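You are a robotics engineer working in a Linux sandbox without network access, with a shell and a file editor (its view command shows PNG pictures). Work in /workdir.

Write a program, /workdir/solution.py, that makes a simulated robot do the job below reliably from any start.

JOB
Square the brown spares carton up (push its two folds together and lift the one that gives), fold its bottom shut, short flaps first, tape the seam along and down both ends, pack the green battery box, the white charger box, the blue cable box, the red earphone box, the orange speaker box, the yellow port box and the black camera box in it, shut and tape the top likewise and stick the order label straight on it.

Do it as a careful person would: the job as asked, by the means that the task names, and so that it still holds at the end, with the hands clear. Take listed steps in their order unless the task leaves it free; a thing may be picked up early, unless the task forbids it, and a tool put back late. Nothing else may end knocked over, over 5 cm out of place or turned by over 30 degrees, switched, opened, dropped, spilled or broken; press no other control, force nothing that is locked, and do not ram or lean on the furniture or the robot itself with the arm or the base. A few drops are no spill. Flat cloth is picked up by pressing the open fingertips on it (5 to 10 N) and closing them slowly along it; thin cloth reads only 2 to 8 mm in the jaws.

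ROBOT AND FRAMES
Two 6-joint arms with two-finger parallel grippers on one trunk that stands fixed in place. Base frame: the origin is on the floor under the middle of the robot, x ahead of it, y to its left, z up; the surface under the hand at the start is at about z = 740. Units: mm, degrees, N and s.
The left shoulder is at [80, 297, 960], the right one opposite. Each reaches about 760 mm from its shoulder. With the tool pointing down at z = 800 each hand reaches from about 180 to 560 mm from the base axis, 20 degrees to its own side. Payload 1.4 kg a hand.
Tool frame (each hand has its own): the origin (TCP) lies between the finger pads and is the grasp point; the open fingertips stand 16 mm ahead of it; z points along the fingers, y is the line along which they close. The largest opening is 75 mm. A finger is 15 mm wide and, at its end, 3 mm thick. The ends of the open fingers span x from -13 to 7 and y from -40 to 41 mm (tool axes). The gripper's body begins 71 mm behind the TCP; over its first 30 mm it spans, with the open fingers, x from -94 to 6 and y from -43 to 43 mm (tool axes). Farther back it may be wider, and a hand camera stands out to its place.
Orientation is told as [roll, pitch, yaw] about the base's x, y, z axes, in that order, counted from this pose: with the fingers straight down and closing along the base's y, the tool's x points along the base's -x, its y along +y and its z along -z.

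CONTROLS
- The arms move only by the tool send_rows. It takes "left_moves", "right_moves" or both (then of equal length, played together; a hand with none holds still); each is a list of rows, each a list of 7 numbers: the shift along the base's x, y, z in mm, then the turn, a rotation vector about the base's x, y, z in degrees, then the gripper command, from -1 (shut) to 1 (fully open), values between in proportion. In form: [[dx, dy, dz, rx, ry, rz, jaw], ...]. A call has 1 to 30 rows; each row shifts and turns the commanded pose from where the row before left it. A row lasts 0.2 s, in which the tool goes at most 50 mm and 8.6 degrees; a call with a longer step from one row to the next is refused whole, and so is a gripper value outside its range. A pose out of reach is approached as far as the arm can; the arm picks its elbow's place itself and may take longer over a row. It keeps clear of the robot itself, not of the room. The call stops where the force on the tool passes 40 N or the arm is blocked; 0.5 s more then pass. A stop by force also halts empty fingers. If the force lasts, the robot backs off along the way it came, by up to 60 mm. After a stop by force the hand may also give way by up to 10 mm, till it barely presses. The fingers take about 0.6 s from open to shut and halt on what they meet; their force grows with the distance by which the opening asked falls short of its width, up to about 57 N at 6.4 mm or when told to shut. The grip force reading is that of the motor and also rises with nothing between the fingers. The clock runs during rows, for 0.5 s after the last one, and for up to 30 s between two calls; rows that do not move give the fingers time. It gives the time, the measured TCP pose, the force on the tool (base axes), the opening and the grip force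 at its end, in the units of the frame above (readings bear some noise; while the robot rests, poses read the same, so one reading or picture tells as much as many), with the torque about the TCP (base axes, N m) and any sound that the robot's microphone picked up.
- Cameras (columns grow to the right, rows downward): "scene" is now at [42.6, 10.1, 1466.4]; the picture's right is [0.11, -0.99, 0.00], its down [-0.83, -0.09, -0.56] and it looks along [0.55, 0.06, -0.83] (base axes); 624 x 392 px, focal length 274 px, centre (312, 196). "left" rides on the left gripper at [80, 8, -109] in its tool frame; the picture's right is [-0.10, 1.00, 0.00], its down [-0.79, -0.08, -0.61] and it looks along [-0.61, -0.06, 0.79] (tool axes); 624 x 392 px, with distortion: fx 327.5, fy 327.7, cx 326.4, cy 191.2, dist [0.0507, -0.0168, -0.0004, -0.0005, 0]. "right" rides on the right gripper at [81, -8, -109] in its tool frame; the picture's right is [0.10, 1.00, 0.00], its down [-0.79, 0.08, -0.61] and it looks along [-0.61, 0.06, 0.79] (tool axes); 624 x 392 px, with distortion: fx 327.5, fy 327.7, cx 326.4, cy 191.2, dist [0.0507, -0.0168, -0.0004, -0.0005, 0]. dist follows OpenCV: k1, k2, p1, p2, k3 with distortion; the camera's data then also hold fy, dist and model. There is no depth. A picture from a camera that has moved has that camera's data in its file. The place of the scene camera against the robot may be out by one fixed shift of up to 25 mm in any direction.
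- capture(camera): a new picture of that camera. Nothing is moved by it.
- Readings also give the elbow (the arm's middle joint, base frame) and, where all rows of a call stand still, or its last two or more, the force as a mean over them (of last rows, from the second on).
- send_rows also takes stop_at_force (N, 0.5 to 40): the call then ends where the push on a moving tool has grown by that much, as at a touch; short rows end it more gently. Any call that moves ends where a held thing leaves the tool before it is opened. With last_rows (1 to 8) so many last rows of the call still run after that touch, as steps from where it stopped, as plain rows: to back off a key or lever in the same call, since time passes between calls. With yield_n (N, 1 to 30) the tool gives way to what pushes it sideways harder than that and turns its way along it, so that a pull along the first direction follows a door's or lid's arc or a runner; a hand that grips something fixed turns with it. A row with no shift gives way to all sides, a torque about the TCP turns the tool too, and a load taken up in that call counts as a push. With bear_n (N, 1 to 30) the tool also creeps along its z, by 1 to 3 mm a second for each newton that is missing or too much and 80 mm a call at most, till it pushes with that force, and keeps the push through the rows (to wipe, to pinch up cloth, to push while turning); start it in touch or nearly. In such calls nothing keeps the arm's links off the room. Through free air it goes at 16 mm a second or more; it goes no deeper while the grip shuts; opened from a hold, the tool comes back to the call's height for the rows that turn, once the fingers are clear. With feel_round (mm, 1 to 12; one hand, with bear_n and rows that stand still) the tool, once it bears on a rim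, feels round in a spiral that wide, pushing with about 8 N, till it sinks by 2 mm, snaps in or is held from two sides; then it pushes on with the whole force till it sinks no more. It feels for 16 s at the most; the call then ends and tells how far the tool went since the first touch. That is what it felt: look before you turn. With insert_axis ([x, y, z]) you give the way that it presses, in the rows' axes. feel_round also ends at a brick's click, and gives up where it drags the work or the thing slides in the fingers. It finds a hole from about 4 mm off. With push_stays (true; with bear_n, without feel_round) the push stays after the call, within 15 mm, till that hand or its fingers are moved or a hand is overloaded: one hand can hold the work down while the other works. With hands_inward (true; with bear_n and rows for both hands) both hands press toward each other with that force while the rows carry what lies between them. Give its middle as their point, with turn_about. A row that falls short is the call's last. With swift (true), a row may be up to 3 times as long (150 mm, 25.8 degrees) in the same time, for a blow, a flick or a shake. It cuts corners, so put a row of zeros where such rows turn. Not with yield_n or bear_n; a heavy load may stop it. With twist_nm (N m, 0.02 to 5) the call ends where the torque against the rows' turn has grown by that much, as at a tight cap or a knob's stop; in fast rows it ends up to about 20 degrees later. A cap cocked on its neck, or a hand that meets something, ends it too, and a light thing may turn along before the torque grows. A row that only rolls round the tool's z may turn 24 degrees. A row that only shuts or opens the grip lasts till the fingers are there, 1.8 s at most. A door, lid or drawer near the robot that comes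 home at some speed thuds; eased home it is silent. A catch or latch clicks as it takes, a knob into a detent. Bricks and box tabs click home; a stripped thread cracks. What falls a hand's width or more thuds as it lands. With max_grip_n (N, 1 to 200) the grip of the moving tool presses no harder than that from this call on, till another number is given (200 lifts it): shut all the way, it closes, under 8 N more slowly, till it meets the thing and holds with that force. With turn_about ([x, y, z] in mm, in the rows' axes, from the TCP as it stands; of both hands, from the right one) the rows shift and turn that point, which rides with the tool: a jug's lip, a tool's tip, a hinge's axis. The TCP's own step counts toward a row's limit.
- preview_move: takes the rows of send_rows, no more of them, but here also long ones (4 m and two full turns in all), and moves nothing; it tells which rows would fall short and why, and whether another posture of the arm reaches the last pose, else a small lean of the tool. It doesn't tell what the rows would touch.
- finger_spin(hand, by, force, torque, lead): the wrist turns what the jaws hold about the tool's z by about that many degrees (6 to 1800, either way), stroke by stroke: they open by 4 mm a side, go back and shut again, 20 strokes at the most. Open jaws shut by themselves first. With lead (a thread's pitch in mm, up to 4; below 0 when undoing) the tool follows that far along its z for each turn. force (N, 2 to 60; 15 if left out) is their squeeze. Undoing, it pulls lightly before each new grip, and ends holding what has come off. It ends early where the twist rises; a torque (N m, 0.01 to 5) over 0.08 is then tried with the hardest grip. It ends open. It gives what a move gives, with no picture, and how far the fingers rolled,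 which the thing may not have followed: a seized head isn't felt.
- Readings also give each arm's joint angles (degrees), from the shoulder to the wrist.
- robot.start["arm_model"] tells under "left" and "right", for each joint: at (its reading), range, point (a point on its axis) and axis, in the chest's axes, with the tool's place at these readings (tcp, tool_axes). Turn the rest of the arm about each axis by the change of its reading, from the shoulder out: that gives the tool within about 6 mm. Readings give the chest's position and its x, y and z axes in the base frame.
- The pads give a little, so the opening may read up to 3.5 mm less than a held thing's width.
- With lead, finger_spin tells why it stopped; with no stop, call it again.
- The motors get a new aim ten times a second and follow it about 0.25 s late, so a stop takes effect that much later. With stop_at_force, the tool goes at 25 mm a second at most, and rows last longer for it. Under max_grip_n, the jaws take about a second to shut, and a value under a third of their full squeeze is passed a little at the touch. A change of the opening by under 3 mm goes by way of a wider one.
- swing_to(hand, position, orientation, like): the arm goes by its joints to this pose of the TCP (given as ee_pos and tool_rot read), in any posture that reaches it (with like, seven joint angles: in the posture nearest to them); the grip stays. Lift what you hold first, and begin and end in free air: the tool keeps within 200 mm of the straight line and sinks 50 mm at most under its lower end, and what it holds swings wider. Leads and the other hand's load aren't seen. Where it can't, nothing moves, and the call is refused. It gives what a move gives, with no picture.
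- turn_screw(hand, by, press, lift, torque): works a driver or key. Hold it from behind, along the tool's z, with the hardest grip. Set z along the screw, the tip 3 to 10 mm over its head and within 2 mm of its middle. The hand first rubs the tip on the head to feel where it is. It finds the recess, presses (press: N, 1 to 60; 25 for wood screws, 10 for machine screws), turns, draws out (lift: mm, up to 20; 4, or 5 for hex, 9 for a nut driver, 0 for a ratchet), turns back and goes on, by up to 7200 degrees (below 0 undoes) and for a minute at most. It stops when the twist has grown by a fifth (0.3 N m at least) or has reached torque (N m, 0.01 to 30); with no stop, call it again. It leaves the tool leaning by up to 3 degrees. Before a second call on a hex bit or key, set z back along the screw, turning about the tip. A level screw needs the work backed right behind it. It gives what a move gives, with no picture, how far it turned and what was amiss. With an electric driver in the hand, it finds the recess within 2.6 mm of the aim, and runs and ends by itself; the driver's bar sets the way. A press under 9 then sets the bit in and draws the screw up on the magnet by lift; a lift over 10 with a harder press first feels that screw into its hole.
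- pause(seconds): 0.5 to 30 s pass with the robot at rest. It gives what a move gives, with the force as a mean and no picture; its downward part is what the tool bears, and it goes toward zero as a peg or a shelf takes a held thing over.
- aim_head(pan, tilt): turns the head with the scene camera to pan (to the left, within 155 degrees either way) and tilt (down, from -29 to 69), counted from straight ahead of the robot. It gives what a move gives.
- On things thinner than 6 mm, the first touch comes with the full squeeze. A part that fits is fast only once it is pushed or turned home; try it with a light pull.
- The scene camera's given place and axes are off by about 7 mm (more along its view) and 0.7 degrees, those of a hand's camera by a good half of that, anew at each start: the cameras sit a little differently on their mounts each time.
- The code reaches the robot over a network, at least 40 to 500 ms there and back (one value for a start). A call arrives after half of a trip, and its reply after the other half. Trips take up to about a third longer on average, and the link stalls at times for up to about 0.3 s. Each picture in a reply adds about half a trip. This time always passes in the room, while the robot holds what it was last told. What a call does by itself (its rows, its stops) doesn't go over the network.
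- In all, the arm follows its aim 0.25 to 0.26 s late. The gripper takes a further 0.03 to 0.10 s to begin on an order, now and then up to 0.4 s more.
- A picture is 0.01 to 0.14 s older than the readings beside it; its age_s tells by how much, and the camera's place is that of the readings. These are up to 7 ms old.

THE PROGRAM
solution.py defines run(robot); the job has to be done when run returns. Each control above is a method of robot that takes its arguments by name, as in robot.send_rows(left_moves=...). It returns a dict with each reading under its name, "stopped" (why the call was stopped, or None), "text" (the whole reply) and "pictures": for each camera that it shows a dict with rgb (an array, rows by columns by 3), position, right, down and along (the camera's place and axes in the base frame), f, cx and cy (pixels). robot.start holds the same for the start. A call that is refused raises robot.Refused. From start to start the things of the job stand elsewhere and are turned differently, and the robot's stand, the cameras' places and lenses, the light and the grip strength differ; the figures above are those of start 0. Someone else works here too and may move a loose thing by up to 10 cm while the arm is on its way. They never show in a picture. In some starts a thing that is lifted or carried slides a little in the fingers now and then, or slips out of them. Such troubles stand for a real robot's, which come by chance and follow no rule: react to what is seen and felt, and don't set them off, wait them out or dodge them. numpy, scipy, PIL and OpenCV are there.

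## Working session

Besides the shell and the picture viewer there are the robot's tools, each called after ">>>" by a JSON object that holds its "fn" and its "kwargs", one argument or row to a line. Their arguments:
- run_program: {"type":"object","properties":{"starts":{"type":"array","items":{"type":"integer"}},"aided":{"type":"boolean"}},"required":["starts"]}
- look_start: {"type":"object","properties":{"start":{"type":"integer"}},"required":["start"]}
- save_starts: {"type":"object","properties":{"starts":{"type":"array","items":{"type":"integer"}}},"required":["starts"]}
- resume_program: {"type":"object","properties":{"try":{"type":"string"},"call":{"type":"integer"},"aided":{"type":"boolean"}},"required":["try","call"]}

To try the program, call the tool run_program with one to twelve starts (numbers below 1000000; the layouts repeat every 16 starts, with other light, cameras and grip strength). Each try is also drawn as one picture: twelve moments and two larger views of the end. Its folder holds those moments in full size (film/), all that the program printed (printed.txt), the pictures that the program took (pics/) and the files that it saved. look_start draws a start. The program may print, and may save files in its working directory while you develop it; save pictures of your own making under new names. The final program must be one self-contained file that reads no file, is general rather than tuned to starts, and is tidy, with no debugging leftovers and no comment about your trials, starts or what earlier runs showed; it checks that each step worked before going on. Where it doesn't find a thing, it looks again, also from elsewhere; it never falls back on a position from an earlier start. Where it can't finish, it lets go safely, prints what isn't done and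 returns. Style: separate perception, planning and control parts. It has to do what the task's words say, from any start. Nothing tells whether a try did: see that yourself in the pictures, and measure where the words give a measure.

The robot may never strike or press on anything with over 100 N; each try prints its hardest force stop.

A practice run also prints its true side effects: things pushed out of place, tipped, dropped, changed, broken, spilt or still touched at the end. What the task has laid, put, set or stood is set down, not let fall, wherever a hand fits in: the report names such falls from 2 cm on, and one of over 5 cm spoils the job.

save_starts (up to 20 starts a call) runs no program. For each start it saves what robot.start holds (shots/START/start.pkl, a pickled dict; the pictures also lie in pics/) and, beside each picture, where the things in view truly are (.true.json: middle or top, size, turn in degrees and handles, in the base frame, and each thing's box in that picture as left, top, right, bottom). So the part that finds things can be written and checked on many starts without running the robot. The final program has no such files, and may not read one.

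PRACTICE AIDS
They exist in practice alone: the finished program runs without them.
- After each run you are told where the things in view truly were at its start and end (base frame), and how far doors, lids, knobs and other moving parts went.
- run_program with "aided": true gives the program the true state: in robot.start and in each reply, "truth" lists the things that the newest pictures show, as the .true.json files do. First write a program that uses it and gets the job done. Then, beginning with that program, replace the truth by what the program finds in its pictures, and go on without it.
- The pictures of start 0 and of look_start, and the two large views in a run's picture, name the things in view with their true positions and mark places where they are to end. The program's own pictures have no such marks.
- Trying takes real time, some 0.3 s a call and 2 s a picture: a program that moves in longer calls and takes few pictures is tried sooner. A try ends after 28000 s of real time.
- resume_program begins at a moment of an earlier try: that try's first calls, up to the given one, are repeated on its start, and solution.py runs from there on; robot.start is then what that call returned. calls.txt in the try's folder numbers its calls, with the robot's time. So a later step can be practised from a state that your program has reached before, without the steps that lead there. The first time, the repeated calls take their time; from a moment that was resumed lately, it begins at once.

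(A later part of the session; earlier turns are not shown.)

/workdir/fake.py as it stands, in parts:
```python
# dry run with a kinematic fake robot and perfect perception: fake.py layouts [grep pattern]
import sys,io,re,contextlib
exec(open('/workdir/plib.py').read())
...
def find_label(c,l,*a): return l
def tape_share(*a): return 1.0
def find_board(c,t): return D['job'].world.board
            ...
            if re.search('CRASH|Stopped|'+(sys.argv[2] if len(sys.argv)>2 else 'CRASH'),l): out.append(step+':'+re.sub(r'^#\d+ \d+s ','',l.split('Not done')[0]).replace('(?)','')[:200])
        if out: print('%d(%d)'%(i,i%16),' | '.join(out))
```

```bash
cd /workdir && sed -i 's/^def tape_share(\*a): return 1.0/def tape_share(*a): return 1.0\ndef has_moved(*a): return False/' fake.py && sed -i "s/if out: print('%d(%d)'%(i,i%16),' | '.join(out))/if out: print(('%d(%d) '%(i,i%16)+' | '.join(out))[:int(os.environ.get('W',300))])/; s/^import sys,io,re,contextlib/import sys,io,re,contextlib,os/" fake.py && sed -n 313,436p p/i_job.py
```

```text
        zones = Planner.work_zones(self.work) + [Block(self.planner.open_carton().pose, (265, 200, 200))]
        zones += [Block(block.pose, block.size + 20) for block in Gun.blocks(self.gun_parking)]
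        return zones + Planner.squaring_zones(self.planner.flat_place(), self.work)

    def clear(self):
        """Move each box that would be in the way, or could not be reached once the carton stands."""
        for box in sorted(self.world.boxes.values(), key=lambda box: box.pose.p[0]):
            self.attempt(partial(self.clear_away, box.name))

    def clear_away(self, name):
        zones = self.zones()
        for _ in range(4):
            box, later = self.box(name), self.planner.foreseen(name, self.gun_parking)
            if Solids(zones).clearance(box.balls) > 0 and later.within_reach(box) or not self.shift(box, zones, later):
                return

    def shift(self, box, zones, later):
        """Put a box in a better place, or draw it nearer.  Returns whether there was any way to."""
        trace("shifting", box)
        chosen = self.take_box(box.name, lambda box: self.planner.restaging(box, zones, later))
        if chosen:
            hand, _, place, way = chosen
            self.put(hand, way)
        else:
            chosen = self.planner.slide(self.box(box.name))
            trace("slide", chosen and chosen[::2])
            if chosen is None:
                return False
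            hand, on_top, place = chosen
            box = self.box(box.name)
            self.go_alone(hand, on_top(box.top, 0, 45))
            seen = self.see_box(hand, box, 30)
            if seen and np.linalg.norm(seen.top - box.top) < 15:
                self.slide(hand, on_top, seen.top, place.top)
        self.rig.pause(0.5)
        self.see_box(hand, place, 120)
        return True

    def slide(self, hand, on_top, start, end, press=5.5, drag=1.0):
        """Draw a thing over the table with the fingertips."""
        self.rig.move(speed=40, **{hand: [on_top(start, 0, 10), *[on_top(start, force) for force in (1, 3, press, press)]]})
        self.rig.move(speed=40, rest=1, **{hand: on_top(end).pushing(drag * unit(end - start) - press * UP)})
        trace("slid", hand)
        self.rig.move(speed=70, **{hand: [on_top(end, press / 2), on_top(end), on_top(end, 0, 45)]})

    # ---- squaring and turning the carton

    def make_room(self):
        """Draw the flat carton away from the gun, if it lies too close to it."""
        for _ in range(3):
            place = self.planner.flat_place()
            if self.world.carton.corner > 12 or place.gap(self.world.carton.ground)[0] < 1:
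                return
            on_top, start, end = self.planner.carton_slide(place)
            self.go_alone("left", on_top(start, 0, 45))
            self.slide("left", on_top, start, end, 8.0, 4.0)
            self.see_carton()

    def square(self):
        self.make_room()
        carton = self.world.carton
        (first, last, brace, cage), rating = self.planner.squaring(carton.ground)
        trace("squaring", brace.args, cage.args, carton.ground.inv()(first.p), rating)
        if rating < -3:
            raise Failed("the hands have no room at the carton's folds")
        if carton.corner < 60:
            self.push_folds(first, last, brace, cage)
            begin, top = 95, 135
        else:
            last, begin, top = first, carton.corner - 5, 142
            self.go_alone("right", cage(last, begin, 0, 0, 0, 45))
            self.rig.move(right=cage(last, begin))
        # The card springs back, so it is bent well past square and held there.
        self.rig.move(speed=60, right=[cage(last, corner, np.interp(corner, (95, 125), (3, 0)), np.interp(corner, (100, 140), (8, 4)))
                                       for corner in np.linspace(begin, top, 5)])
        trace("overbent", "right")
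        self.rig.pause(20)
        self.rig.move(speed=60, right=[cage(last, top - back, 0, max(3 - back / 12, 0)) for back in range(10, 51, 10)]
                      + [cage(last, top - 50, 0, 0, 30, 50)])
        self.world.carton = Carton.lying(last @ first.inv() @ carton.ground, 90)
        self.see_carton(*[Carton.lying(self.world.carton.ground, corner) for corner in (90, 65, 35, Carton.FLAT)])
        if abs(self.world.carton.corner - 92) > 9:
            raise Failed("the carton does not stay square")

    def push_folds(self, first, last, brace, cage):
        """Push the flat carton's folds together, and lift the one that gives until the walls stand."""
        def squeeze(*states, ground=first, high=0.0, rest=0):
            self.rig.move(speed=50, turn=20, rest=rest, left=[brace(ground, max(corner, begin), force, 0, high) for corner, force in states],
                          right=[cage(ground, max(corner, begin), force) for corner, force in states])
            trace("squeezed", *HANDS)
        begin = self.world.carton.corner
        self.travel(2, left=brace(first, begin, 0, 8, 50), right=cage(first, begin, 0, 0, 12, 60))
        self.check_carton()
        self.rig.move(speed=80, left=brace(first, begin, 0, 7, 12), right=cage(first, begin, 0, 0, 12, 10))
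        self.rig.move(speed=30, left=brace(first, begin, 0, 3), right=cage(first, begin, 0, 0, 12))
        trace("down", *HANDS)
        squeeze((2, 3), (2, 3), (2, 6), (2, 6), rest=1)
        for hardest in (24, 31, 34):
            breaking = [(6, 10), *[(12, force) for force in (12, 16, 20, 24, 24, hardest, hardest, 24, hardest, hardest)]]
            squeeze(*[state for state in breaking + list(RISING) if state[0] >= min(begin, 50)])
            held_apart = (self.arms["left"].miss - self.arms["right"].miss) @ first.R[:, 1]
            if held_apart < -50 or max(np.linalg.norm(arm.miss) for arm in self.arms.values()) > 70:
                raise Failed("the fingers have slipped off the carton's folds")
            if held_apart < 33:
                break
        else:
            raise Failed("the carton's fold does not give")
        squeeze((60, 5))
        squeeze((60, 5), high=20)
        squeeze((70, 4), (80, 4), (95, 3.5), ground=last, high=20)
        held = cage(last, 95, 3, 8)
        self.rig.move(left=[self.arms["left"].aim, brace(last, 95, 0, 25, 40), brace(last, 95, 0, 130, 150)], right=held)

    def stand(self, up):
        """Turn the carton over between the fingertips until its top points up (1) or down (-1)."""
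        for _ in range(8):
            carton = self.world.carton
            standing = carton.pose.R[2, 2] * up > 0.5
            sheared = standing and up < 0 and abs(carton.corner - 90) > 6
            if standing and not carton.askew and not sheared:
                return
            frames, hold, pinches = self.planner.turning(self.work.p, standing)
            self.carry(frames, pinches, 10 if hold is TO_SQUARE else 7)
            held = frames[0][0].inv() @ carton.pose
```

```bash
cd /workdir && cat p/g_plan.py
```

```text
# ======================================================================================================
# Planning: choosing postures, places and routes
# ======================================================================================================

def gun_load(grasp):
    return Load(Gun.WEIGHT, grasp.inv()(Gun.MASS_CENTRE), Gun.blocks(grasp.inv()))


def box_load(box, grasp):
    return Load(0.6, grasp.inv().p, [box.at(grasp.inv())])


def best_of(choices, rate, enough=9.0):
    """The first choice that rates high enough, or else the best one; and its rating."""
    best = (None, -np.inf)
    for choice in choices:
        rating = rate(choice)
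        if rating > best[1]:
            best = (choice, rating)
        if rating >= enough:
            break
    return best


class Planner:
    """Chooses how each move is made, so that the joints reach and nothing is hit."""

    # For each box, in the order of packing: its possible places across the carton, and what it goes on.
    STOWAGE = {"green": ((30,), "end"), "blue": ((-31, 30), "end"), "yellow": ((-28, 28), "end"), "red": ((34,), "floor"),
               "white": ((-28,), "floor"), "black": ((34,), "red"), "orange": ((-28,), "white")}
    ROUTE_ROOM = 25.0

    def __init__(self, world, arms):
        self.world, self.arms = world, arms

    # ---- rating

    def judge(self, touched=(), ignored=(), extra=()):
        """A function that tells how much room (mm) or joint travel (degrees), whichever is less, aims leave a hand.

        The fingers may touch the table and the things named in touched.
        """
        for_fingers = Solids(self.world.obstacles("table", *touched, *ignored) + list(extra))
        for_body, for_guard = Solids(self.world.obstacles(*ignored) + list(extra)), Solids([World.PLATE])

        def ease(hand, aims, load=Load()):
            kin = self.arms[hand].kin
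            postures = [kin.inverse(aim.pose) for aim in aims]
            margin = min(kin.margin(q) for q in postures) - 1
            if margin < 0:
                return margin - 20
            balls = [np.vstack([kin.balls(q, aim.jaw), carried(aim.pose, load.balls)]) for q, aim in zip(postures, aims)]
            return min(margin, for_fingers.clearance(np.vstack([b[:FINGER_BALLS] for b in balls])),
                       for_body.clearance(np.vstack([b[FINGER_BALLS:] for b in balls])),
                       for_guard.clearance(np.vstack([carried(aim.pose, GUARD) for aim in aims])) - 3)
        return ease

    def choose(self, hand, move, choices, states, ease=None):
        """A move with its first arguments bound to the choice that suits all of the states."""
        ease = ease or self.judge(ignored=["carton"])
        choice, rating = best_of(choices, lambda choice: ease(hand, [move(*choice, *state) for state in states]))
        trace("choose", hand, getattr(move, "func", move).__name__, choice, rating)
        if rating < 0:
            raise Failed(f"the {hand} hand has no room for its move")
        return partial(move, *choice)

    # ---- routes

    def route(self, hand, start, goal, jaw, other):
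        """Postures that lead a hand from one posture to an aim, clear of the things and of the other arm's balls."""
        arm = self.arms[hand]
        end = arm.kin.inverse(goal.pose)
        if arm.kin.margin(end) < -2:
            raise Failed(f"the {hand} hand cannot reach {goal.pose.p.round()}")
        solids = Solids(self.world.obstacles())

        def room(q):
            balls = arm.balls(q, jaw)
            return min(solids.clearance(balls), between(balls, other) - 10)

        first, last = room(start) - 3, room(end) - 3

        def spare(path):
            worst = 0.0
            for index in sorted(range(1, len(path) - 1), key=lambda index: index % 4):
                worst = min(worst, room(path[index]) - min(self.ROUTE_ROOM, first + 3 * index, last + 3 * (len(path) - 1 - index)))
                if worst < -20:
                    break
            return worst

        path, rating = best_of((self.spaced(arm.kin, [start, *vias, end]) for vias in self.detours(hand, start, end)), spare, -1.0)
        if rating < -1: trace("route", hand, rating)
        if rating < -15:
            raise Failed(f"the {hand} hand finds no clear way to {goal.pose.p.round()}")
        return path

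    def raised(self, hand, q, by):
        """A posture with the hand about so much higher."""
        kin = self.arms[hand].kin
        above = kin.inverse(kin.forward(q).shifted(UP * by))
        return above if kin.margin(above) > 2 else np.clip(q - vec(0, by / 12, by / 8, 0, 0, 0), kin.LOW + 25 * np.eye(6)[2], kin.HIGH)

    def detours(self, hand, start, end):
        """Lists of postures to go by, the plainest first."""
        kin, raised = self.arms[hand].kin, partial(self.raised, hand)
        yield []
        for by in (60, 130, 220):
            yield from ([raised((start + end) / 2, by)], [raised(start, by)], [raised(end, by)], [raised(start, by), raised(end, by)])
        rest = kin.inverse(resting(hand).pose)
        for by in (60, 150):
            yield [raised(start, by), rest, raised(end, by)]
        chance = np.random.default_rng(0)
        for _ in range(60):
            yield [np.clip(raised(q, 80) + chance.normal(size=6) * (20, 10, 15, 25, 25, 20), kin.LOW + 25, kin.HIGH - 5) for q in (start, end)]

    @staticmethod
    def spaced(kin, corners):
        """Postures along straight lines between the given ones, half a row apart at full speed."""
        path = [corners[0]]
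        for a, b in zip(corners, corners[1:]):
            poses = [kin.forward(q) for q in np.linspace(a, b, 4)]
            far, turn = np.max([one.gap(two) for one, two in zip(poses, poses[1:])], axis=0) * 3
            path += list(np.linspace(a, b, 2 + int(max(far / 22, turn / 3.9, np.abs(b - a).max() / 4)))[1:])

    def apart(self, paths):
        """Whether both arms can go their ways at the same time."""
        return all(between(*[self.arms[hand].balls(path[round(share * (len(path) - 1))], OPEN) for hand, path in paths.items()]) > 30
                   for share in np.linspace(0.05, 0.95, 14))

    # ---- looking

    def view(self, hand, target, distance):
        heading = self.heading(hand, target)
        choices = [(0, pitch, heading + turn, distance + farther)
                   for farther in (0, 60, 120) for pitch in (15, 5, -5, -15, -25, -35) for turn in (0, -40, 40)]
        return self.choose(hand, viewing, choices, [(target,)], lambda *way: self.judge()(*way) / 2)(target)

    def view_from(self, hand, target, distance, direction, angle):
        """A sideways hand's view of a target, from about an angle off a direction."""
        def off(choice):
            return abs(math.degrees(math.acos(unit(viewing(*choice, target).pose(EYE) - target) @ direction)) - angle)
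        side = SIDE[hand]
        choices = [(side * roll, pitch, -side * yaw, distance)
                   for roll in range(-30, 61, 15) for pitch in range(-60, 31, 15) for yaw in range(60, 136, 15)]
        return self.choose(hand, viewing, sorted(choices, key=off), [(target,)], lambda *way: self.judge()(*way) / 2)(target)

    def calibration_views(self, hand):
        """Views of the flat carton from postures that differ widely in every joint."""
        side, ease, views = SIDE[hand], self.judge(), []
        for roll, pitch, yaw, distance, aside in ((-35, 10, 0, 340, 60), (-50, 30, 50, 360, 0), (-10, -20, 55, 300, 80),
                                                  (10, 50, 90, 300, 80), (25, 40, -110, 300, 80), (10, -20, -110, 300, 80)):
            target = self.world.carton.pose.p + (0, side * aside, 0)
            nudges = sorted(itertools.product((0, -12, 12), (0, -12, 12), (0, -15, 15)), key=np.count_nonzero)
            view, rating = best_of((viewing(side * roll + a, pitch + b, side * yaw + c, distance, target) for a, b, c in nudges),
                                   lambda aim: ease(hand, [aim, aim.shifted(-UP * 25)]), 5.0)
            if rating > 1:
                views.append(view)
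        return views

    @staticmethod
    def nearer(point):
        return "left" if point[1] > 0 else "right"

    def heading(self, hand, point):
        return atan2(*(point - self.arms[hand].kin.base)[1::-1])

    # ---- the carton

    def work_place(self):
        """The level frame on the table where the carton is worked on, with x along the seam as it is taped."""
        table = self.world.table.p
        x, y = max(420, table[0] - World.TABLE_SIZE[0] / 2 + 140), np.clip(table[1] + 55, -20, 20)
        ease = self.judge(ignored=["carton", "gun", *Box.SIZES])
        heading, grasp = np.interp(x, (420, 490), (-27, -36)), gun_grasp(20, 180)
        nudges = sorted(itertools.product((0, -12, 15), (0, -15, -30), (0, 4, -4, 8)), key=np.count_nonzero)
        place, rating = best_of((level(x + dx, y + dy, TABLE, heading + turn) for dx, dy, turn in nudges), lambda place: min(
            min(self.stroke_ease(lid, grasp, ease), self.steady(lid, grasp, ease)[1]) for lid in self.lids(place)))
        trace("work", place.p, place.yaw, rating)
        return place

    def open_carton(self):
        """The carton as it is to stand for packing: near the table's edge, where the hands reach down into it."""
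        x = max(370, self.world.table.p[0] - World.TABLE_SIZE[0] / 2 + 95)
        return Carton(level(x, -20, TABLE + Carton.LID, 90), flaps=(0, 0, 0, 0, 90, 90, 90, 90))

    @staticmethod
    def lids(work):
        """The carton's upper end at the place of work: upright, and standing on its top flaps."""
        return [work.shifted(UP * (2 * Carton.LID + flaps)) for flaps in (0, Carton.FLAP)]

    def squaring(self, ground, ignored=()):
        """The frame between the places where the folds are pushed, that frame once the walls stand and both hands' moves; and their rating."""
        ease = self.judge(ignored=["carton", *ignored])
        shift = np.clip(ground.p[1] + 20, 0, 70)

        def rated(along):
            first = ground @ Pose((along, 0, 0))
            last = first @ Pose((0, -shift, 0))
            left = best_of((-10, -25, -35, -45), lambda pitch: ease("left", [
                bracing(pitch, first, 2, 0, 8, 50), bracing(pitch, first, 2, 0, 5), bracing(pitch, first, 2, 0, -25),
                bracing(pitch, last, 95, 0, 0, 20), bracing(pitch, last, 95, 0, 130, 150)]))
            right = best_of(itertools.product((-20, -32), (24, 18)), lambda choice: ease("right", [
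                caging(*choice, first, 2, 0, 0, 12, 60), caging(*choice, first, 2, 0, 0, 12), caging(*choice, first, 60),
                caging(*choice, last, 95), caging(*choice, last, 140)]))
            return (first, last, partial(bracing, left[0]), partial(caging, *right[0])), min(left[1], right[1])
        return best_of(map(rated, (0, -12, 25)), lambda plan: plan[1], 6.0)[0]

    def flat_place(self):
        """Where the flat carton has to lie to leave the right hand room beside the gun."""
        places = (self.world.carton.ground @ Pose((0, aside, 0)) for aside in (0, 20, 35, 50, 65))
        return best_of(places, lambda ground: self.squaring(ground, Box.SIZES)[1], 6.0)[0]

    def carton_slide(self, ground):
        """The left hand's move that draws the flat carton to a place, and the points on it where that begins and ends."""
        points = [frame((0, 60, 6)) for frame in (self.world.carton.ground, ground @ Pose((0, 8, 0)))]
        postures = [(from_rpy(-25, pitch, 0),) for pitch in (0, -12, -25, -40)]
        return self.choose("left", sliding, postures, [(point, 0, high) for point in points for high in (0, 45)]), *points

    def turning(self, goal, standing):
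        """The carton's frames, the hold and the hands' moves that turn it over toward a place, or press it square if it is standing.

        A carton that lies askew, or leaves the hands no room for that, is swivelled there instead.
        """
        carton = self.world.carton
        if not carton.askew:
            hold = TO_SQUARE if standing else TO_TIP if carton.stands else TO_RAISE
            frames = (swivelling if standing else tumbling)(carton, goal)
            with contextlib.suppress(Failed):
                return frames, hold, self.pinches(frames, hold)
        frames = swivelling(carton, goal)
        return frames, TO_SWIVEL, self.pinches(frames, TO_SWIVEL)

    def pinches(self, frames, hold):
        """For each hand, how it pinches the carton through its frames."""
        if frames[-1][1]:
            pitches = sorted(itertools.product(range(-80, -39, 5), range(-25, 31, 5)), key=lambda pair: abs(pair[1] - pair[0] - 80))
        else:
            pitches = [(pitch, pitch) for pitch in (-20, -35, -5, -50, 10, -65, 25, -80)]
        choices = [(hold, lean, *pair) for pair in pitches for lean in ((55, 65) if hold is TO_SQUARE else (37, 30, 24))]
        states = [(*frames[0], 0, 35), *frames[::2], frames[-1], (*frames[-1], 0, 35)]
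        return {hand: self.choose(hand, partial(pinching, hand), choices, states) for hand in HANDS}

    def short_folds(self, lid):
        states = [(lid, *state) for state in SHORT_FOLD[::2] + SHORT_RELEASE[-1:]]
        return {hand: self.choose(hand, partial(folding_short, hand), [(12,), (17,), (22,), (27,)], states) for hand in HANDS}

    def long_folds(self, lid):
        states = [(lid, 0, 0, 40), (lid, 40), (lid, 90)]
        choices = {"left": [(25, -40), (25, -48)], "right": [(45, -10), (45, -22), (45, 5), (38, -30)]}
        return {hand: self.choose(hand, partial(folding_long, hand), choices[hand], states) for hand in HANDS}

    def flap_grip(self, lids):
        states = [(lids[0], 45, 50), *[(lid,) for lid in lids], (lids[-1], 45, 50)]
        return self.choose("left", gripping_flap, [(side, pitch) for pitch in (-20, -10, -30, -40) for side in (-1, 1)], states)

    # ---- the gun and the label

    @staticmethod
    def stroke_ease(lid, grasp, ease):
        return ease("right", stroke(grasp, lid, TAPE_CORNERS), gun_load(grasp))

    def steady(self, lid, grasp, ease=None):
        """How the left hand steadies a lid, out of the way of the gun and the right arm; and its rating."""
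        ease = ease or self.judge(ignored=["carton"])
        swept = np.vstack([self.arms["right"].outline(aim, gun_load(grasp)) for aim in stroke(grasp, lid, TAPE_CORNERS)])
        moves = (partial(steadying, lean, pitch, lid) for lean in (38, 50) for pitch in (-20, -32, -44))
        return best_of(moves, lambda move: min(ease("left", [move()]), between(self.arms["left"].outline(move()), swept) - 27))

    def tape_grasp(self, lid, place):
        """The grasp on the gun that suits a stroke over a lid and the place where it lies, and its rating."""
        ease = self.judge(ignored=["carton", "gun"])
        return best_of((gun_grasp(pitch, 180) for pitch in (20, 14)),
                       lambda grasp: min(self.stroke_ease(lid, grasp, ease), ease("right", reaching_gun(place, grasp))), 0.0)

    def carry_grasp(self, places, ease=None):
        """The grasp that takes the gun from one lying place to another, and its rating."""
        ease = ease or self.judge(ignored=["gun"])
        return best_of((gun_grasp(pitch, 0) for pitch in (30, 20, 10, 0)),
                       lambda grasp: ease("right", [aim for place in places for aim in reaching_gun(place, grasp)]))

    def gun_parking(self, work):
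        """Where the gun can lie, turned so that it can be taken for taping, and out of the way of all else."""
        home = self.world.gun
        ease = self.judge(ignored=["gun", "carton", *Box.SIZES], extra=[Block(work, (250, 180, 540))])
        zones = Solids(self.work_zones(work) + [Label.feeder(self.world.feeder), World.leaflet(self.world.board)])
        boxes = Solids(self.world.boxes.values())
        at_label = np.vstack([carried(holding_label(30, self.world.feeder, *state).pose, hand_balls(26)) for state in LABEL_APPROACH])

        def limits(place):
            """The room for the gun and for the two grasps on it, the quickest to work out first."""
            balls = np.vstack([block.balls for block in Gun.blocks(place)])
            bonus = 4 * (boxes.clearance(balls) > 20)
            yield bonus + min(zones.clearance(balls), Solids(Gun.blocks(place)).clearance(at_label), self.world.on_table(balls[:, :3]), 18) - 5
            yield bonus + ease("right", reaching_gun(place, gun_grasp(20, 180)))
            yield bonus + self.carry_grasp([home, place], ease)[1] + 4

        places = [level(x, home.p[1] + dy, home.p[2], yaw) for x in range(330, 531, 10) for dy in range(-60, 101, 10) for yaw in (80, 92, 68, 56)]
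        best, rating = None, 0.0
        for place in sorted(places, key=lambda place: abs(place.p[0] - 450) + abs(place.p[1] + 390) / 2):
            if all(limit > rating for limit in limits(place)):
                best, rating = place, min(limits(place))
        trace("parking", best, rating)
        if best is None:
            raise Failed("there is no room to lay the gun ready")
        return best

    def label_moves(self, lid):
        """Where the label goes on the lid, how the right hand holds it and how the left presses it."""
        label, ease = self.world.feeder, self.judge(touched=["feeder", "carton"])

        def rate(choice):
            place, skew = choice
            return ease("right", [holding_label(skew, label, *state) for state in LABEL_APPROACH + LABEL_LIFT]
                        + [holding_label(skew, place, *state) for state in LABEL_LAY + LABEL_LEAVE])
        places = [lid @ Pose((along, -42, 0)) for along in (25, 45, 0)]
        (place, skew), rating = best_of(itertools.product(places, (30, 38, 45, 22)), rate)
        trace("label", lid.inv()(place.p), skew, rating)
        if rating < 0:
            raise Failed("the label cannot be brought to the carton")
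        dab = self.choose("left", dabbing, [(35, -25), (35, -40), (25, -50)], [(place, 45, 60, 60), (place, 45, -25), (place, -45, -25)])
        return place, partial(holding_label, skew), partial(dab, place)

    # ---- the boxes

    @staticmethod
    def work_zones(work):
        """The room on the table that the carton and the gun sweep at the place of work."""
        turning = [Block(level(*work.p, yaw), (265, 195, 200)) for yaw in np.linspace(-90, work.yaw, 5)]
        return turning + [Block(level(*work.p), (290, 265, 200)), Block(work, (380, 70, 200))]

    @staticmethod
    def squaring_zones(ground, work):
        """The room that the fingers need beside the flat carton, and the carton on its way to the place of work."""
        sweep = [Block(ground.toward(level(*work.p), share), (285, 260, 200)) for share in (0.3, 0.6)]
        return sweep + [span(ground, (-45, 35), (-340, 165), (0, 100))]

    def stowing(self, name, hand):
        """The free places for a box in the upright carton.  Each hand reaches the end that is away from its own side."""
        places, under = self.STOWAGE[name]
        along, high = (73 * SIDE[hand], 2 * Carton.CARD) if under == "end" else (0, Carton.CARD + Box.SIZES.get(under, (0, 0, 0))[2])
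        boxes = [Box(name, Pose((along, across, high + Box.SIZES[name][2] / 2 - 2 * Carton.LID))) for across in places]
        packed = self.world.packed.values()
        if name == "blue" and any(box.pose.p[0] < 0 for box in packed) and hand == "right":
            return []
        return [box.at(self.world.carton.lid @ box.pose) for box in boxes
                if Solids(packed).clearance(Block(box.pose, box.size * (1, 1, 0)).balls) > -6]

    def packing(self, box):
        """The hand, the grasp, the place in the upright carton and the way there for a box; None if it cannot be taken as it lies."""
        carton = self.world.carton
        ease = self.judge(ignored=["carton", box.name], extra=Carton(carton.pose).panels()[:8])
        pitches = (35, 30, 40) if self.STOWAGE[box.name][1] == "end" else (0, 6, -6)
        hand = self.nearer(box.pose.p)

        def choices():
            for stowed, pitch, turn in itertools.product(self.stowing(box.name, hand), pitches, (0, 180)):
                grasp, place = box_grasp(box, turn, pitch), stowed.at(stowed.pose.moved(0, 0, turn + 90 - 90 * SIDE[hand]))
                if ease(hand, reaching(box, grasp)) > 3:
                    for last, first in itertools.product((0, 6, 12), (12, 22, 32)):
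                        yield hand, grasp, place, lowering(first, last, place, grasp, carton.lid)
        plan, rating = best_of(choices(), lambda plan: ease(hand, plan[3]), 3.5)
        return plan if rating > -3 else None

    def foreseen(self, name, gun):
        """A planner for the time when the named box is to be packed."""
        world, order = copy.copy(self.world), list(self.STOWAGE)
        world.carton, world.gun = self.open_carton(), gun
        world.boxes = {other: box for other, box in world.boxes.items() if other in order[order.index(name):]}
        return Planner(world, self.arms)

    def grasps(self, box):
        """The hands and grasps that can take a box as it lies, the surest first."""
        ease = self.judge(ignored=[box.name])
        hands = [hand for hand in HANDS if box.pose.p[1] * SIDE[hand] > -120]
        for skews, pitch in itertools.product(((0,), (-14, 14), (-27, 27), (-38, 38)), (0, 15, 28, 38, 47)):
            for skew, turn, hand in itertools.product(skews, (0, 180, 90, 270), hands):
                grasp = box_grasp(box, turn + skew, pitch)
                if box_width(box, grasp) < OPEN - 9 and ease(hand, reaching(box, grasp)) > 3:
                    yield hand, grasp

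    def within_reach(self, box):
        """Whether a box can be taken, if need be after it has been drawn nearer."""
        if any(self.grasps(box)):
            return True
        slide = self.slide(box)
        return slide is not None and any(self.grasps(slide[-1]))

    def lane(self, box):
        """The room in front of a box through which it is reached, or drawn nearer."""
        return span(level(*box.pose.p, self.heading(self.nearer(box.pose.p + (0, 50, 0)), box.pose.p)), (-170, 30), (-55, 55), (-50, 50))

    def restaging(self, box, zones, later):
        """The hand, the grasp, a place outside the zones and the way there, for a box that the planner later has to pack; or None."""
        ease = self.judge(ignored=[box.name])
        grasps = list(itertools.islice(self.grasps(box), 3))
        lanes = [self.lane(other) for other in self.world.boxes.values()
                 if other.name != box.name and min(np.linalg.norm(other.pose.p - arm.kin.base) for arm in self.arms.values()) > 600]
        for suits, spared in ((later.packing, lanes), (later.packing, []), (lambda place: zones and any(later.grasps(place)), [])):
            for hand, grasp in grasps:
                for place in itertools.islice(self.free_places(box, hand, grasp, zones + spared), 300):
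                    way = reaching(place, grasp, 16)
                    if ease(hand, way) > 4 and suits(place):
                        return hand, grasp, place, way
        return None

    def free_places(self, box, hand, grasp, zones):
        """A box at places on the table that leave room round it, the handiest first."""
        x, y = World.TABLE_SIZE[:2] / 2 - 30
        spots = self.world.table(grid((-x, x), (-y, y), box.size[2] / 2, 44).reshape(-1, 3))
        away = np.linalg.norm((spots - self.arms[hand].kin.base)[:, :2], axis=1)
        things = Solids(self.world.obstacles("table", *Box.SIZES) + zones
                        + [Block(other.pose, other.size + 28) for other in self.world.boxes.values() if other.name != box.name])
        rated = []
        for spot, far in zip(spots[away < 640], away[away < 640]):
            room = things.clearance(np.array([(*spot, box.size[1] / 2)]))
            if room > 10:
                rated.append((abs(far - 400) - 4 * min(room, 50), tuple(spot)))
        for (_, spot), turn in itertools.product(sorted(rated), (0, -35, 35, -70, 70)):
            place = box.at(level(*spot, self.heading(hand, vec(*spot)) + turn - atan2(-grasp.R[0, 1], grasp.R[1, 1])))
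            if things.clearance(place.balls) > 10:
                yield place

    def slide(self, box):
        """The hand, its move and the place to which a box that is too far to be taken can be drawn; or None."""
        ease, things = self.judge(ignored=[box.name]), Solids(self.world.obstacles("table", box.name))
        hand = self.nearer(box.pose.p + (0, 50, 0))
        heading = self.heading(hand, box.pose.p)
        least = min(things.clearance(box.balls) - 1, 20)
        postures = [from_rpy(0, -pitch, heading + turn) @ rot_z(spin) for turn in (0, -25, 25) for pitch in (25, 35, 45, 52, 58, 65) for spin in (90, -90)]
        for far, turn in sorted(itertools.product(range(30, 151, 20), range(-60, 61, 15)), key=lambda pull: -pull[0] * cos(pull[1])):
            way = [box.at(box.pose.shifted(rot_z(heading + turn) @ (-far * share, 0, 0))) for share in np.linspace(0, 1, 6)]
            if min(things.clearance(stage.balls) for stage in way) > least and self.world.on_table(way[-1].corners) > 10:
                R, rating = best_of(postures, lambda R: ease(hand, [sliding(R, box.top, 0, 45), sliding(R, box.top), sliding(R, way[-1].top)]))
                if rating > 0:
                    return hand, partial(sliding, R), way[-1]
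        return None

    def retreat(self, hand, start, jaw, other):
        """The aims of the short way that best frees a hand from the things and from the other arm's balls."""
        arm, solids = self.arms[hand], Solids(self.world.obstacles())
        pose = arm.kin.forward(start)
        ways = (UP / 2 - pose.R[:, 2], UP, UP + (0, SIDE[hand], 0))
        ends = [arm.kin.inverse(pose.shifted(unit(way) * far)) for far in (60, 130, 210) for way in ways]

        def room(q):
            balls = arm.balls(q, jaw)
            return min(solids.clearance(balls), between(balls, other) - 20)
        end, _ = best_of([q for q in ends if arm.kin.margin(q) > -2] + [self.raised(hand, start, 60)], room, 15.0)
        return [Aim(arm.kin.forward(q), jaw) for q in self.spaced(arm.kin, [start, end])]
```

```bash
cd /workdir && cat p/f_moves.py p/h_control.py
```

```text
# ======================================================================================================
# Planning: the shapes of the hands' moves
#
# Each function gives one aim.  Its first arguments are the planner's to choose, and the last ones tell
# how far the move has got.
# ======================================================================================================

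def viewing(roll, pitch, yaw, distance, target):
    """With a target in the part of the hand's picture that the fingers leave free."""
    R = from_rpy(roll, pitch, yaw)
    return Aim(Pose(target - R @ (EYE + unit((-0.42, 0, 0.9)) * distance), R), OPEN)


def resting(hand):
    """Out of the way, and watching the place of work."""
    return viewing(38 * SIDE[hand], -16, -107 * SIDE[hand], 545, vec(440, 0, 850))


CAGE = 48.0
RISING = ((16, 22), (22, 18), (30, 12), (40, 9), (50, 6))


def rising_fold(corner):
    """Where the fold that gives is at a corner angle, and the direction from there to the other fold."""
    fold = vec(0, -Carton.LONG / 2 - Carton.WIDE * cos(corner), Carton.CARD + Carton.WIDE * sin(corner))
    return fold, unit(vec(0, Carton.LONG / 2, Carton.CARD) - fold)


def bracing(pitch, ground, corner, force=0.0, gap=0.0, high=0.0):
    """The left fingertips against the fold that stays down: on the table, or so high on the wall above it."""
    R = ground.R @ from_rpy(-np.interp(corner, (40, 60, 95), (20, 30, 38)), pitch, 0)
    inset = high * cos(corner) / sin(corner) if corner > 45 else 0.0
    push = -force * rising_fold(corner)[1] * (1, 1, 0) - UP * (0.0 if high else 1.5)
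    return touch(ground((0, Carton.LONG / 2 + 5 + gap - inset, high)), R, ground.R @ push)


def caging(pitch, lean, ground, corner, force=0.0, down=0.0, gap=0.0, high=0.0):
    """The open right hand over the fold that gives, with its outer finger behind that fold."""
    fold, inward = rising_fold(corner)
    lean = np.interp(corner, (12, 30, 90, 140), (lean, 24, 24, 14))
    depth = np.interp(corner, (0, 30), (6.5 - 8 * sin(abs(pitch)), CAGE * sin(lean) - 4))
    out = max((Carton.CARD - depth * cos(corner)) / sin(corner), -0.4 * depth) if corner > 30 else -2.0
    return touch(ground(fold + (0, -out - gap, high - depth)), ground.R @ from_rpy(lean, pitch, 0),
                 ground.R @ inward * force - UP * down, CAGE, -1)


# Ways to pinch the carton: the jaws' opening, the middle between the hands and the slope of the line between them.
# Held behind its middle, the carton goes over by its own weight.  Open fingertips lie side by side, and press it square.
TO_RAISE, TO_TIP = (0, (-28, 0, 0), -0.04), (0, (-40, 0, -8), 0)
TO_SWIVEL, TO_SQUARE = (0, (0, 0, 22), 0), (70, (0, 0, 25), 0)


def pinching(hand, hold, lean, first, last, frame, turned=0.0, force=0.0, gap=0.0):
    """Fingertips on a short wall.  They turn with the carton from their first pitch on, but not beyond the last."""
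    side, (jaw, middle, slope) = SIDE[hand], hold
    R = frame.R @ from_rpy(-side * lean, min(first, last - turned), 0) @ rot_z(side * 90 if jaw else 0)
    outward = side * vec(0, 1, slope)
    point = frame(middle + outward * (Carton.LONG / 2 + 6 + gap)) + UP * 0.6 * max(gap - 8, 0)
    return touch(point, R, force * (0.06 * UP - frame.R @ outward), jaw)


def tumbling(carton, goal):
    """The carton's frames, each with its turn, as it goes over forward, just clear of the table, and on to a place."""
    start = carton.across
    corners = start.inv()(np.vstack(carton.parts()))
    frames = []
    for turned in range(0, 91, 10):
        frame = start.toward(level(*goal), min(turned / 80, 1)) @ Pose(R=rot_y(turned))
        lift = np.interp(turned, (0, 10, 60, 80, 90), (0, 7, 12, 7, -1))
        frames.append((frame.shifted(UP * (TABLE + lift - frame(corners)[:, 2].min())), turned))
    return frames


def swivelling(carton, goal):
    """The carton's frames as it is lifted and turned about the vertical, till its long walls face the robot."""
    start = carton.across
    end = level(*goal[:2], start.p[2])
    return [(start.toward(end, share).shifted(UP * lift), 0)
            for share, lift in ((0, 0), (0, 6), (0.2, 6), (0.4, 6), (0.6, 6), (0.8, 6), (1, 6), (1, -1))]


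def folding(hinge, R, radius, angle, force=0.0, gap=0.0):
    """Fingertips on the outside of a flap.  The hinge's frame is level, with y outward."""
    outward = hinge.R @ (0, cos(angle), sin(angle))
    return touch(hinge((0, -radius * sin(angle), radius * cos(angle))) + outward * gap, R, -force * outward)


def folding_short(hand, tilt, lid, *state):
    """On the short flap at the hand's own side.  The lid's x points to the right."""
    side = SIDE[hand]
    hinge = lid @ level(-side * Carton.LONG / 2, 0, -1.5 * Carton.CARD, 90 * side)
    return folding(hinge, lid.R @ rot_x(tilt) @ from_rpy(0, -22, 90 - 90 * side), 63, *state)


SHORT_FOLD = ((0, 0, 50), (0, 0, 25), (20, 1, 16), (40, 2, 11), (65, 3, 8), (90, 3, 6), (110, 3, 8), (130, 3, 10), (147, 3, 11))
SHORT_RELEASE = ((120, 1, 9), (90, 0, 8), (60, 0, 30), (35, 0, 50))


def folding_long(hand, lean, pitch, lid, angle, *state):
    """On the long flap at the hand's own side.  The lid's x points away from the robot."""
    side = SIDE[hand]
    hinge = lid @ level(HOLD_AT, side * Carton.WIDE / 2, -0.5 * Carton.CARD, 90 - 90 * side)
    radius = 66 if hand == "left" else np.interp(angle, (40, 90), (62, 50))
    return folding(hinge, lid.R @ from_rpy(-side * lean, pitch, 0), radius, angle, *state)


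HOLD_AT = -50.0


def straddling(pitch, lid, jaw, lean, force):
    """The left hand with one fingertip on its own long flap, and the other one opening out over the seam."""
    return touch(lid((HOLD_AT, 21, 0.5)), lid.R @ from_rpy(-lean, pitch, 0), -UP * force, jaw, 1)


STRADDLE = ((19, 25, 6), (38, 25, 6), (38, 25, 6), (38, 0, 6), (38, 0, 9), (38, 0, 12))


def steadying(lean, pitch, lid, down=0.0, along=0.0):
    """The left fingertips on the lid, beside the way of the tape."""
    return touch(lid((10, 60, 3)), lid.R @ from_rpy(-lean, pitch, 0), lid.R @ (along, 0, -down))


def gripping_flap(side, pitch, lid, high=0.0, jaw=0.0):
    """The jaws over the edge of a long flap that stands up."""
    return Aim(lid @ Pose((0, side * (Carton.WIDE + Carton.CARD) / 2, Carton.FLAP - 15 + high), from_rpy(0, pitch, 0)), jaw)


def gun_grasp(pitch, turn):
    """The tool's pose in the gun's frame.  Taping needs the turn of 180, which has the camera over the roll."""
    return Pose((-50, -18, -3), from_rpy(0, -pitch, 0) @ rot_z(turn))


def reaching_gun(gun, grasp):
    """The aims well over the gun's handle, just over it and round it."""
    return [Aim((gun @ grasp).shifted(UP * high), 48) for high in (90, 38, 0)]


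def taping(grasp, lid, along, high, lean, push_along=0.0, push_up=0.0):
    """The gun upright over the seam, leaning toward the robot, with its roller's axle at a place in the lid's frame.

    On the upright carton it goes no lower than to where the bottom's tape ends.
    """
    R = lid.R @ axes_along((0, -1, 0), (sin(lean), 0, -cos(lean)))
    gun = Pose(lid((along, 0, max(high, TABLE + 60 - lid.p[2]))) - R @ Gun.ROLLER, R)
    return Aim(gun @ grasp, 0.0, lid.R @ (push_along, 0, push_up), grasp.inv()(Gun.ROLLER))


def stroke(grasp, lid, states):
    return [taping(grasp, lid, *state) for state in states]


TAPE_APPROACH = ((168, 54, 22), (163, -51, 15), (149, -51, 15))
TAPE_STICK = ((136, -51, 15), (136, -51, 15, -2), (136, -51, 15, -4), (136, -51, 15, -5))
TAPE_UP = ((136, -28, 16, -5.5), (136, -3, 18, -5.5), (136, 5, 20, -3), (136, 10, 21, -1), (132, 15, 22))
TAPE_OVER = tuple((124 - 5 * step, 14 + 1.2 * step, 22) for step in range(9))
TAPE_ON = ((80, 12, 22, 0, -6),)
TAPE_BACK = ((114, 12, 22, 0, -6), (114, 12, 22, 0, -7))
TAPE_ALONG = ((60, 12, 26, -1, -6), (-100, 12, 38, -1, -6))
TAPE_OUT = ((-116, 12, 43, -1, -3), (-127, 12, 47, -1, -1), (-140, 8, 50, -1, 0), (-144, -12, 52, 0, -0.5))
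TAPE_IN = ((-136, -14, 52, 2), (-136, -14, 52, 4), (-136, -26, 52, 5), (-136, -54, 52, 5, -1))
TAPE_CUT = tuple((-136, -54, lean, 5) for lean in (43, 38, 33, 28))
TAPE_LEAVE = ((-138, -54, 30), (-160, -54, 25), (-165, 50, 25))
TAPE_CORNERS = (*TAPE_APPROACH[:2], *TAPE_ON, TAPE_ALONG[-1], *TAPE_OUT[2:], TAPE_IN[-1], *TAPE_LEAVE[1:])


def box_grasp(box, turn, pitch):
    """The tool's pose in a box's frame."""
    half = box.size[2] / 2
    high = max(half - 17, 3 + 8 * sin(abs(pitch)) - half)
    return touch(rot_z(turn) @ (7 * sin(pitch), 0, high), from_rpy(0, -pitch, turn)).pose


def box_width(box, grasp):
    """How wide a box is for the fingers."""
    along, across = np.abs(grasp.R[:2, 1])
    return min((box.size[0] + 16 * across) / max(along, 1e-6), (box.size[1] + 16 * along) / max(across, 1e-6))


def reaching(box, grasp, room=22.0):
    """The aims well over a box, just over it and round it."""
    aim = Aim(box.pose @ grasp, min(box_width(box, grasp) + room, OPEN))
    return [aim.shifted(UP * high - aim.pose.R[:, 2] * back) for high, back in ((15, 55), (12, 14), (0, 0))]


def lowering(first, last, box, grasp, lid):
    """The way of a held box into the open carton: down the middle, and then over to its place.

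    The hand leans toward the robot, by the first angle over the flaps and by the last one at the place.
    """
    along, across, high = lid.inv()(box.pose.p)
    over = Carton.FLAP + 20 + box.size[2] / 2 - high
    way = []
    for inward, up, lean in ((1, over, first), (1, 0.6 * over, 0.65 * first), (0.7, 50, max(last, 0.3 * first)), (0, 36, last), (0, 0, last)):
        shift = lid.R @ (-0.14 * along * inward, (0.5 * lean - 0.8 * across) * inward, up + box.size[1] / 2 * sin(lean))
        way.append(Aim(Pose(box.pose.p + shift, from_rotvec(lid.R[:, 0] * lean) @ box.pose.R) @ grasp, box_width(box, grasp) + 8))
    return way


def sliding(R, point, force=0.0, high=0.0):
    """Fingertips on top of a thing, to draw it over the table."""
    return touch(point + UP * (4 + high), R, -UP * force, 6)


def holding_label(skew, label, dip, high=0.0, along=0.0, back=0.0, jaw=0.0):
    """The jaws, nearly level, round the near end of the label."""
    R = label.R @ rot_y(dip) @ rot_z(skew) @ from_rpy(0, -90, 0) @ rot_z(-90)
    return touch(label((along - 41, -14, high)) - R[:, 2] * back, R, jaw=jaw)


LABEL_APPROACH = ((15, 70, 0, 50, 26), (15, -5, 0, 50, 26), (15, -2, 0, 0, 26))
LABEL_LIFT = ((15, 6), (15, 30), (8, 110, -30))
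LABEL_LAY = ((5, 90), (10, 55, 12), (15, 40, 9), (22, 25, 4))
LABEL_DABS = ((20, 0), (-2, 0), (-24, 0), (-46, 0), (-46, -25), (-46, 25), (46, 25), (46, -25))
LABEL_LEAVE = ((30, 18, 3, 0, 14), (30, 18, 3, 25, 14), (30, 30, 3, 45, 14))


def dabbing(lean, pitch, label, along, across, high=0.0, force=0.0):
    """The left fingertips on the label."""
    return touch(label((along, across, 3 + high)), label.R @ from_rpy(-lean, pitch, 0), -UP * force)


# ======================================================================================================
# Control
# ======================================================================================================

class Arm(ArmModel):
    """Turns aims into commands that allow for the arm's errors, its friction and its softness."""

    FRICTION = vec(0.42, 1.12, 1.0, 1.0, 1.1, 0.97)
    DROOP = vec(0, 0.18, 0.1, 0, 0, 0)

    def __init__(self, hand, start):
        super().__init__(hand)
        self.nominal = Kinematics(hand)
        self.read(start)
        self.mount = self.read_pose.inv() @ Camera(start["pictures"][hand]).pose
        self.restart(self.width)

    def read(self, readings):
        self.joints = np.delete(np.array(readings[self.hand + "_joint angles"], float), 2)
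        self.read_pose = Pose(readings[self.hand + "_ee_pos"], from_rpy(*readings[self.hand + "_tool_rot"]))
        self.width = readings[self.hand + "_gripper_width"]

    def restart(self, jaw):
        """Go on from the measured pose, as the robot does after a stop."""
        self.command, self.sent, self.wanted, self.lead = self.read_pose, self.joints, self.joints, np.zeros(6)
        self.aim = Aim(self.kin.forward(self.wanted), jaw)

    def correct(self, errors):
        self.errors, self.kin = errors, Kinematics(self.hand, errors)
        self.aim = Aim(self.kin.forward(self.wanted), self.aim.jaw)

    @property
    def torque(self):
        """What the joints exert beyond the arm's own weight and friction."""
        return np.radians(self.sent - self.joints - self.lead * self.FRICTION + self.DROOP) * self.STIFFNESS

    @property
    def angles(self):
        return self.joints - slack(self.joints, self.lead) - self.FLEX * self.torque

    @property
    def pose(self):
        return self.kin.forward(self.angles)

    @property
    def point(self):
        """Where the working point is."""
        return self.pose(self.aim.at)

    @property
    def miss(self):
        """From where the working point should be to where it is."""
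        return self.point - self.aim.pose(self.aim.at)

    @property
    def strain(self):
        """How far the command lies beyond the aim."""
        return self.command.gap(self.aim.pose)[0]

    def push(self):
        """The force that the hand exerts at its working point."""
        trust = 1 / (np.radians(self.FRICTION) * self.STIFFNESS)
        levers = self.levers(self.angles, self.aim.at)
        return np.linalg.lstsq(levers * trust[:, None], (self.torque - self.burden(self.angles)) * trust, rcond=None)[0]

    def lacking(self, direction):
        """The further force along a direction that would bring the working point to its aim."""
        levers = self.levers(self.angles, self.aim.at) @ direction
        return -self.miss @ direction / np.sum(1000 * levers ** 2 / self.STIFFNESS)

    def step_to(self, aim):
        """The shift and the turn of the command that lead on to an aim."""
        q = self.kin.inverse(aim.pose)
        if self.kin.margin(q) < -6:
            raise Failed(f"the {self.hand} hand cannot reach {aim.pose.p.round()}")
        self.lead = np.clip(self.lead + (q - self.wanted) / 0.25, -1, 1)
        self.wanted, self.aim = q, aim
        q = q + slack(q, self.lead) + self.lead * self.FRICTION - self.DROOP + self.give(q, aim)
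        self.sent = np.clip(q, self.kin.LOW + vec(1, 1, 17, 0.5, 1, 1), self.kin.HIGH - 0.5)
        before, self.command = self.command, self.nominal.forward(self.sent)
        return np.r_[self.command.p - before.p, to_rotvec(self.command.R @ before.R.T)]


class Rig:
    """Both arms."""

    ROW_TIME, ROWS, SETTLING, ROW_SHIFT, ROW_TURN = 0.2, 30, 2, 49.0, 8.4

    def __init__(self, robot):
        self.robot, self.heard = robot, ""
        self.arms = {hand: Arm(hand, robot.start) for hand in HANDS}
        self.adrift = set()

    def call(self, control, **arguments):
        try:
            return getattr(self.robot, control)(**arguments)
        except self.robot.Refused as refusal:
            raise Failed(f"the robot has refused a call: {refusal}") from None

    def take(self, reply):
        self.heard += str(reply.get("heard", ""))
        for arm in self.arms.values():
            arm.read(reply)
        return reply

    def play(self, tracks, **options):
        """Play one aim a row for each hand in tracks."""
        for hand, track in tracks.items():
            kin = self.arms[hand].kin
            if min(kin.margin(kin.inverse(aim.pose)) for aim in track) < -6:
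                raise Failed(f"a move of the {hand} hand leads out of its reach")
        rows, strains = {hand: [] for hand in tracks}, []
        for aims in zip(*tracks.values()):
            steps = [self.arms[hand].step_to(aim) for hand, aim in zip(tracks, aims)]
            parts = 1 + int(max(max(np.linalg.norm(s[:3]) / self.ROW_SHIFT, np.linalg.norm(s[3:]) / self.ROW_TURN) for s in steps))
            for hand, aim, step in zip(tracks, aims, steps):
                rows[hand] += [[*map(float, step / parts), float(np.clip(2 * aim.jaw / OPEN - 1, -1, 1))]] * parts
            strains += [max(self.arms[hand].strain for hand in tracks)] * parts
        ends = self.call_ends(strains)
        for first, last in zip([0] + ends, ends):
            settling = self.SETTLING if last < len(strains) else 0
            self.send({hand: rows[hand][first:last] + [[0.0] * 6 + rows[hand][last - 1][6:]] * settling for hand in rows}, options)

    def call_ends(self, strains):
        """After which rows the calls of a long move end: where no arm sags much, or the robot takes it to be blocked."""
        ends, count = [0], len(strains)
        while count - ends[-1] > self.ROWS:
            last = ends[-1] + self.ROWS - self.SETTLING
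            ends.append(min(range(last, max(min(count - self.ROWS, last - 8), ends[-1] + 1) - 1, -1), key=lambda end: max(strains[end - 1], 25)))
        return ends[1:] + [count]

    def send(self, rows, options):
        reply = self.take(self.call("send_rows", **{hand + "_moves": rows[hand] for hand in rows}, **options))
        halted = [hand for hand in HANDS if reply["stopped"] or f"{hand} hand out of reach" in reply["text"]]
        for hand in halted:
            arm = self.arms[hand]
            arm.restart((rows[hand][-1][6] + 1) * OPEN / 2 if hand in rows else arm.aim.jaw)
            self.adrift.add(hand)
            if f"({hand} hand): the held thing left" in reply["text"]:
                arm.load = Load()
        if halted:
            raise Failed(reply["stopped"] or f"the {halted[0]} hand fell short of its way")

    def move(self, speed=120.0, turn=36.0, rest=0, grip=None, **ways):
        """Lead hands through their aims on straight lines, in step with each other, and rest for some rows."""
        ways = {hand: [way] if isinstance(way, Aim) else list(way) for hand, way in ways.items()}
        tracks = {hand: [self.arms[hand].aim] for hand in ways}
        for index in range(max(map(len, ways.values()))):
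            legs = {hand: (tracks[hand][-1], way[min(index, len(way) - 1)]) for hand, way in ways.items()}
            gaps = [a.pose.gap(b.pose) for a, b in legs.values()]
            count = 1 + int(max(max(far / speed, angle / turn) for far, angle in gaps) / self.ROW_TIME)
            for hand, (a, b) in legs.items():
                tracks[hand] += [a.toward(b, (k + 1) / count) for k in range(count)]
        self.play({hand: track[1:] + track[-1:] * rest for hand, track in tracks.items()}, **({"max_grip_n": grip} if grip else {}))

    def follow(self, paths, jaws, rest=1):
        """Lead hands along paths of postures, easing in and out."""
        length = max(len(path) for path in paths.values()) - 1
        count = math.ceil(length / 2) + 2
        pace = np.minimum(np.minimum(np.arange(count) + 1.5, np.arange(count)[::-1] + 0.8), 3)
        tracks = {}
        for hand, path in paths.items():
            places = np.cumsum(pace) / pace.sum() * (len(path) - 1)
            postures = np.column_stack([np.interp(places, np.arange(len(path)), joint) for joint in path.T])
            tracks[hand] = [Aim(self.arms[hand].kin.forward(q), jaws[hand]) for q in postures]
        self.play({hand: track + track[-1:] * rest for hand, track in tracks.items()})

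    def jaws(self, hand, opening, grip=None):
        """Open or shut a hand where it is.  Returns the opening that it comes to."""
        self.move(rest=3, grip=grip, **{hand: self.arms[hand].aim.opened(opening)})
        return self.arms[hand].width

    def listen(self):
        """What has been heard since the last time."""
        heard, self.heard = self.heard, ""
        return heard

    def pause(self, seconds):
        self.take(self.call("pause", seconds=seconds))

    def anchor(self, hand):
        """After a stop, make the robot's commanded pose the same as the one reckoned here.  The hand must be in free air."""
        if hand in self.adrift:
            arm = self.arms[hand]
            orientation = Rotation.from_matrix(arm.command.R @ TOOL_DOWN).as_euler("xyz", degrees=True)
            self.take(self.call("swing_to", hand=hand, position=arm.command.p.tolist(), orientation=orientation.tolist(),
                                like=np.insert(arm.sent, 2, 0).tolist()))
            self.adrift.remove(hand)

    def aim_head(self, pan, tilt):
        self.take(self.call("aim_head", pan=pan, tilt=tilt))

    def picture(self, camera):
        return self.call("capture", camera=camera)["pictures"][camera]
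```

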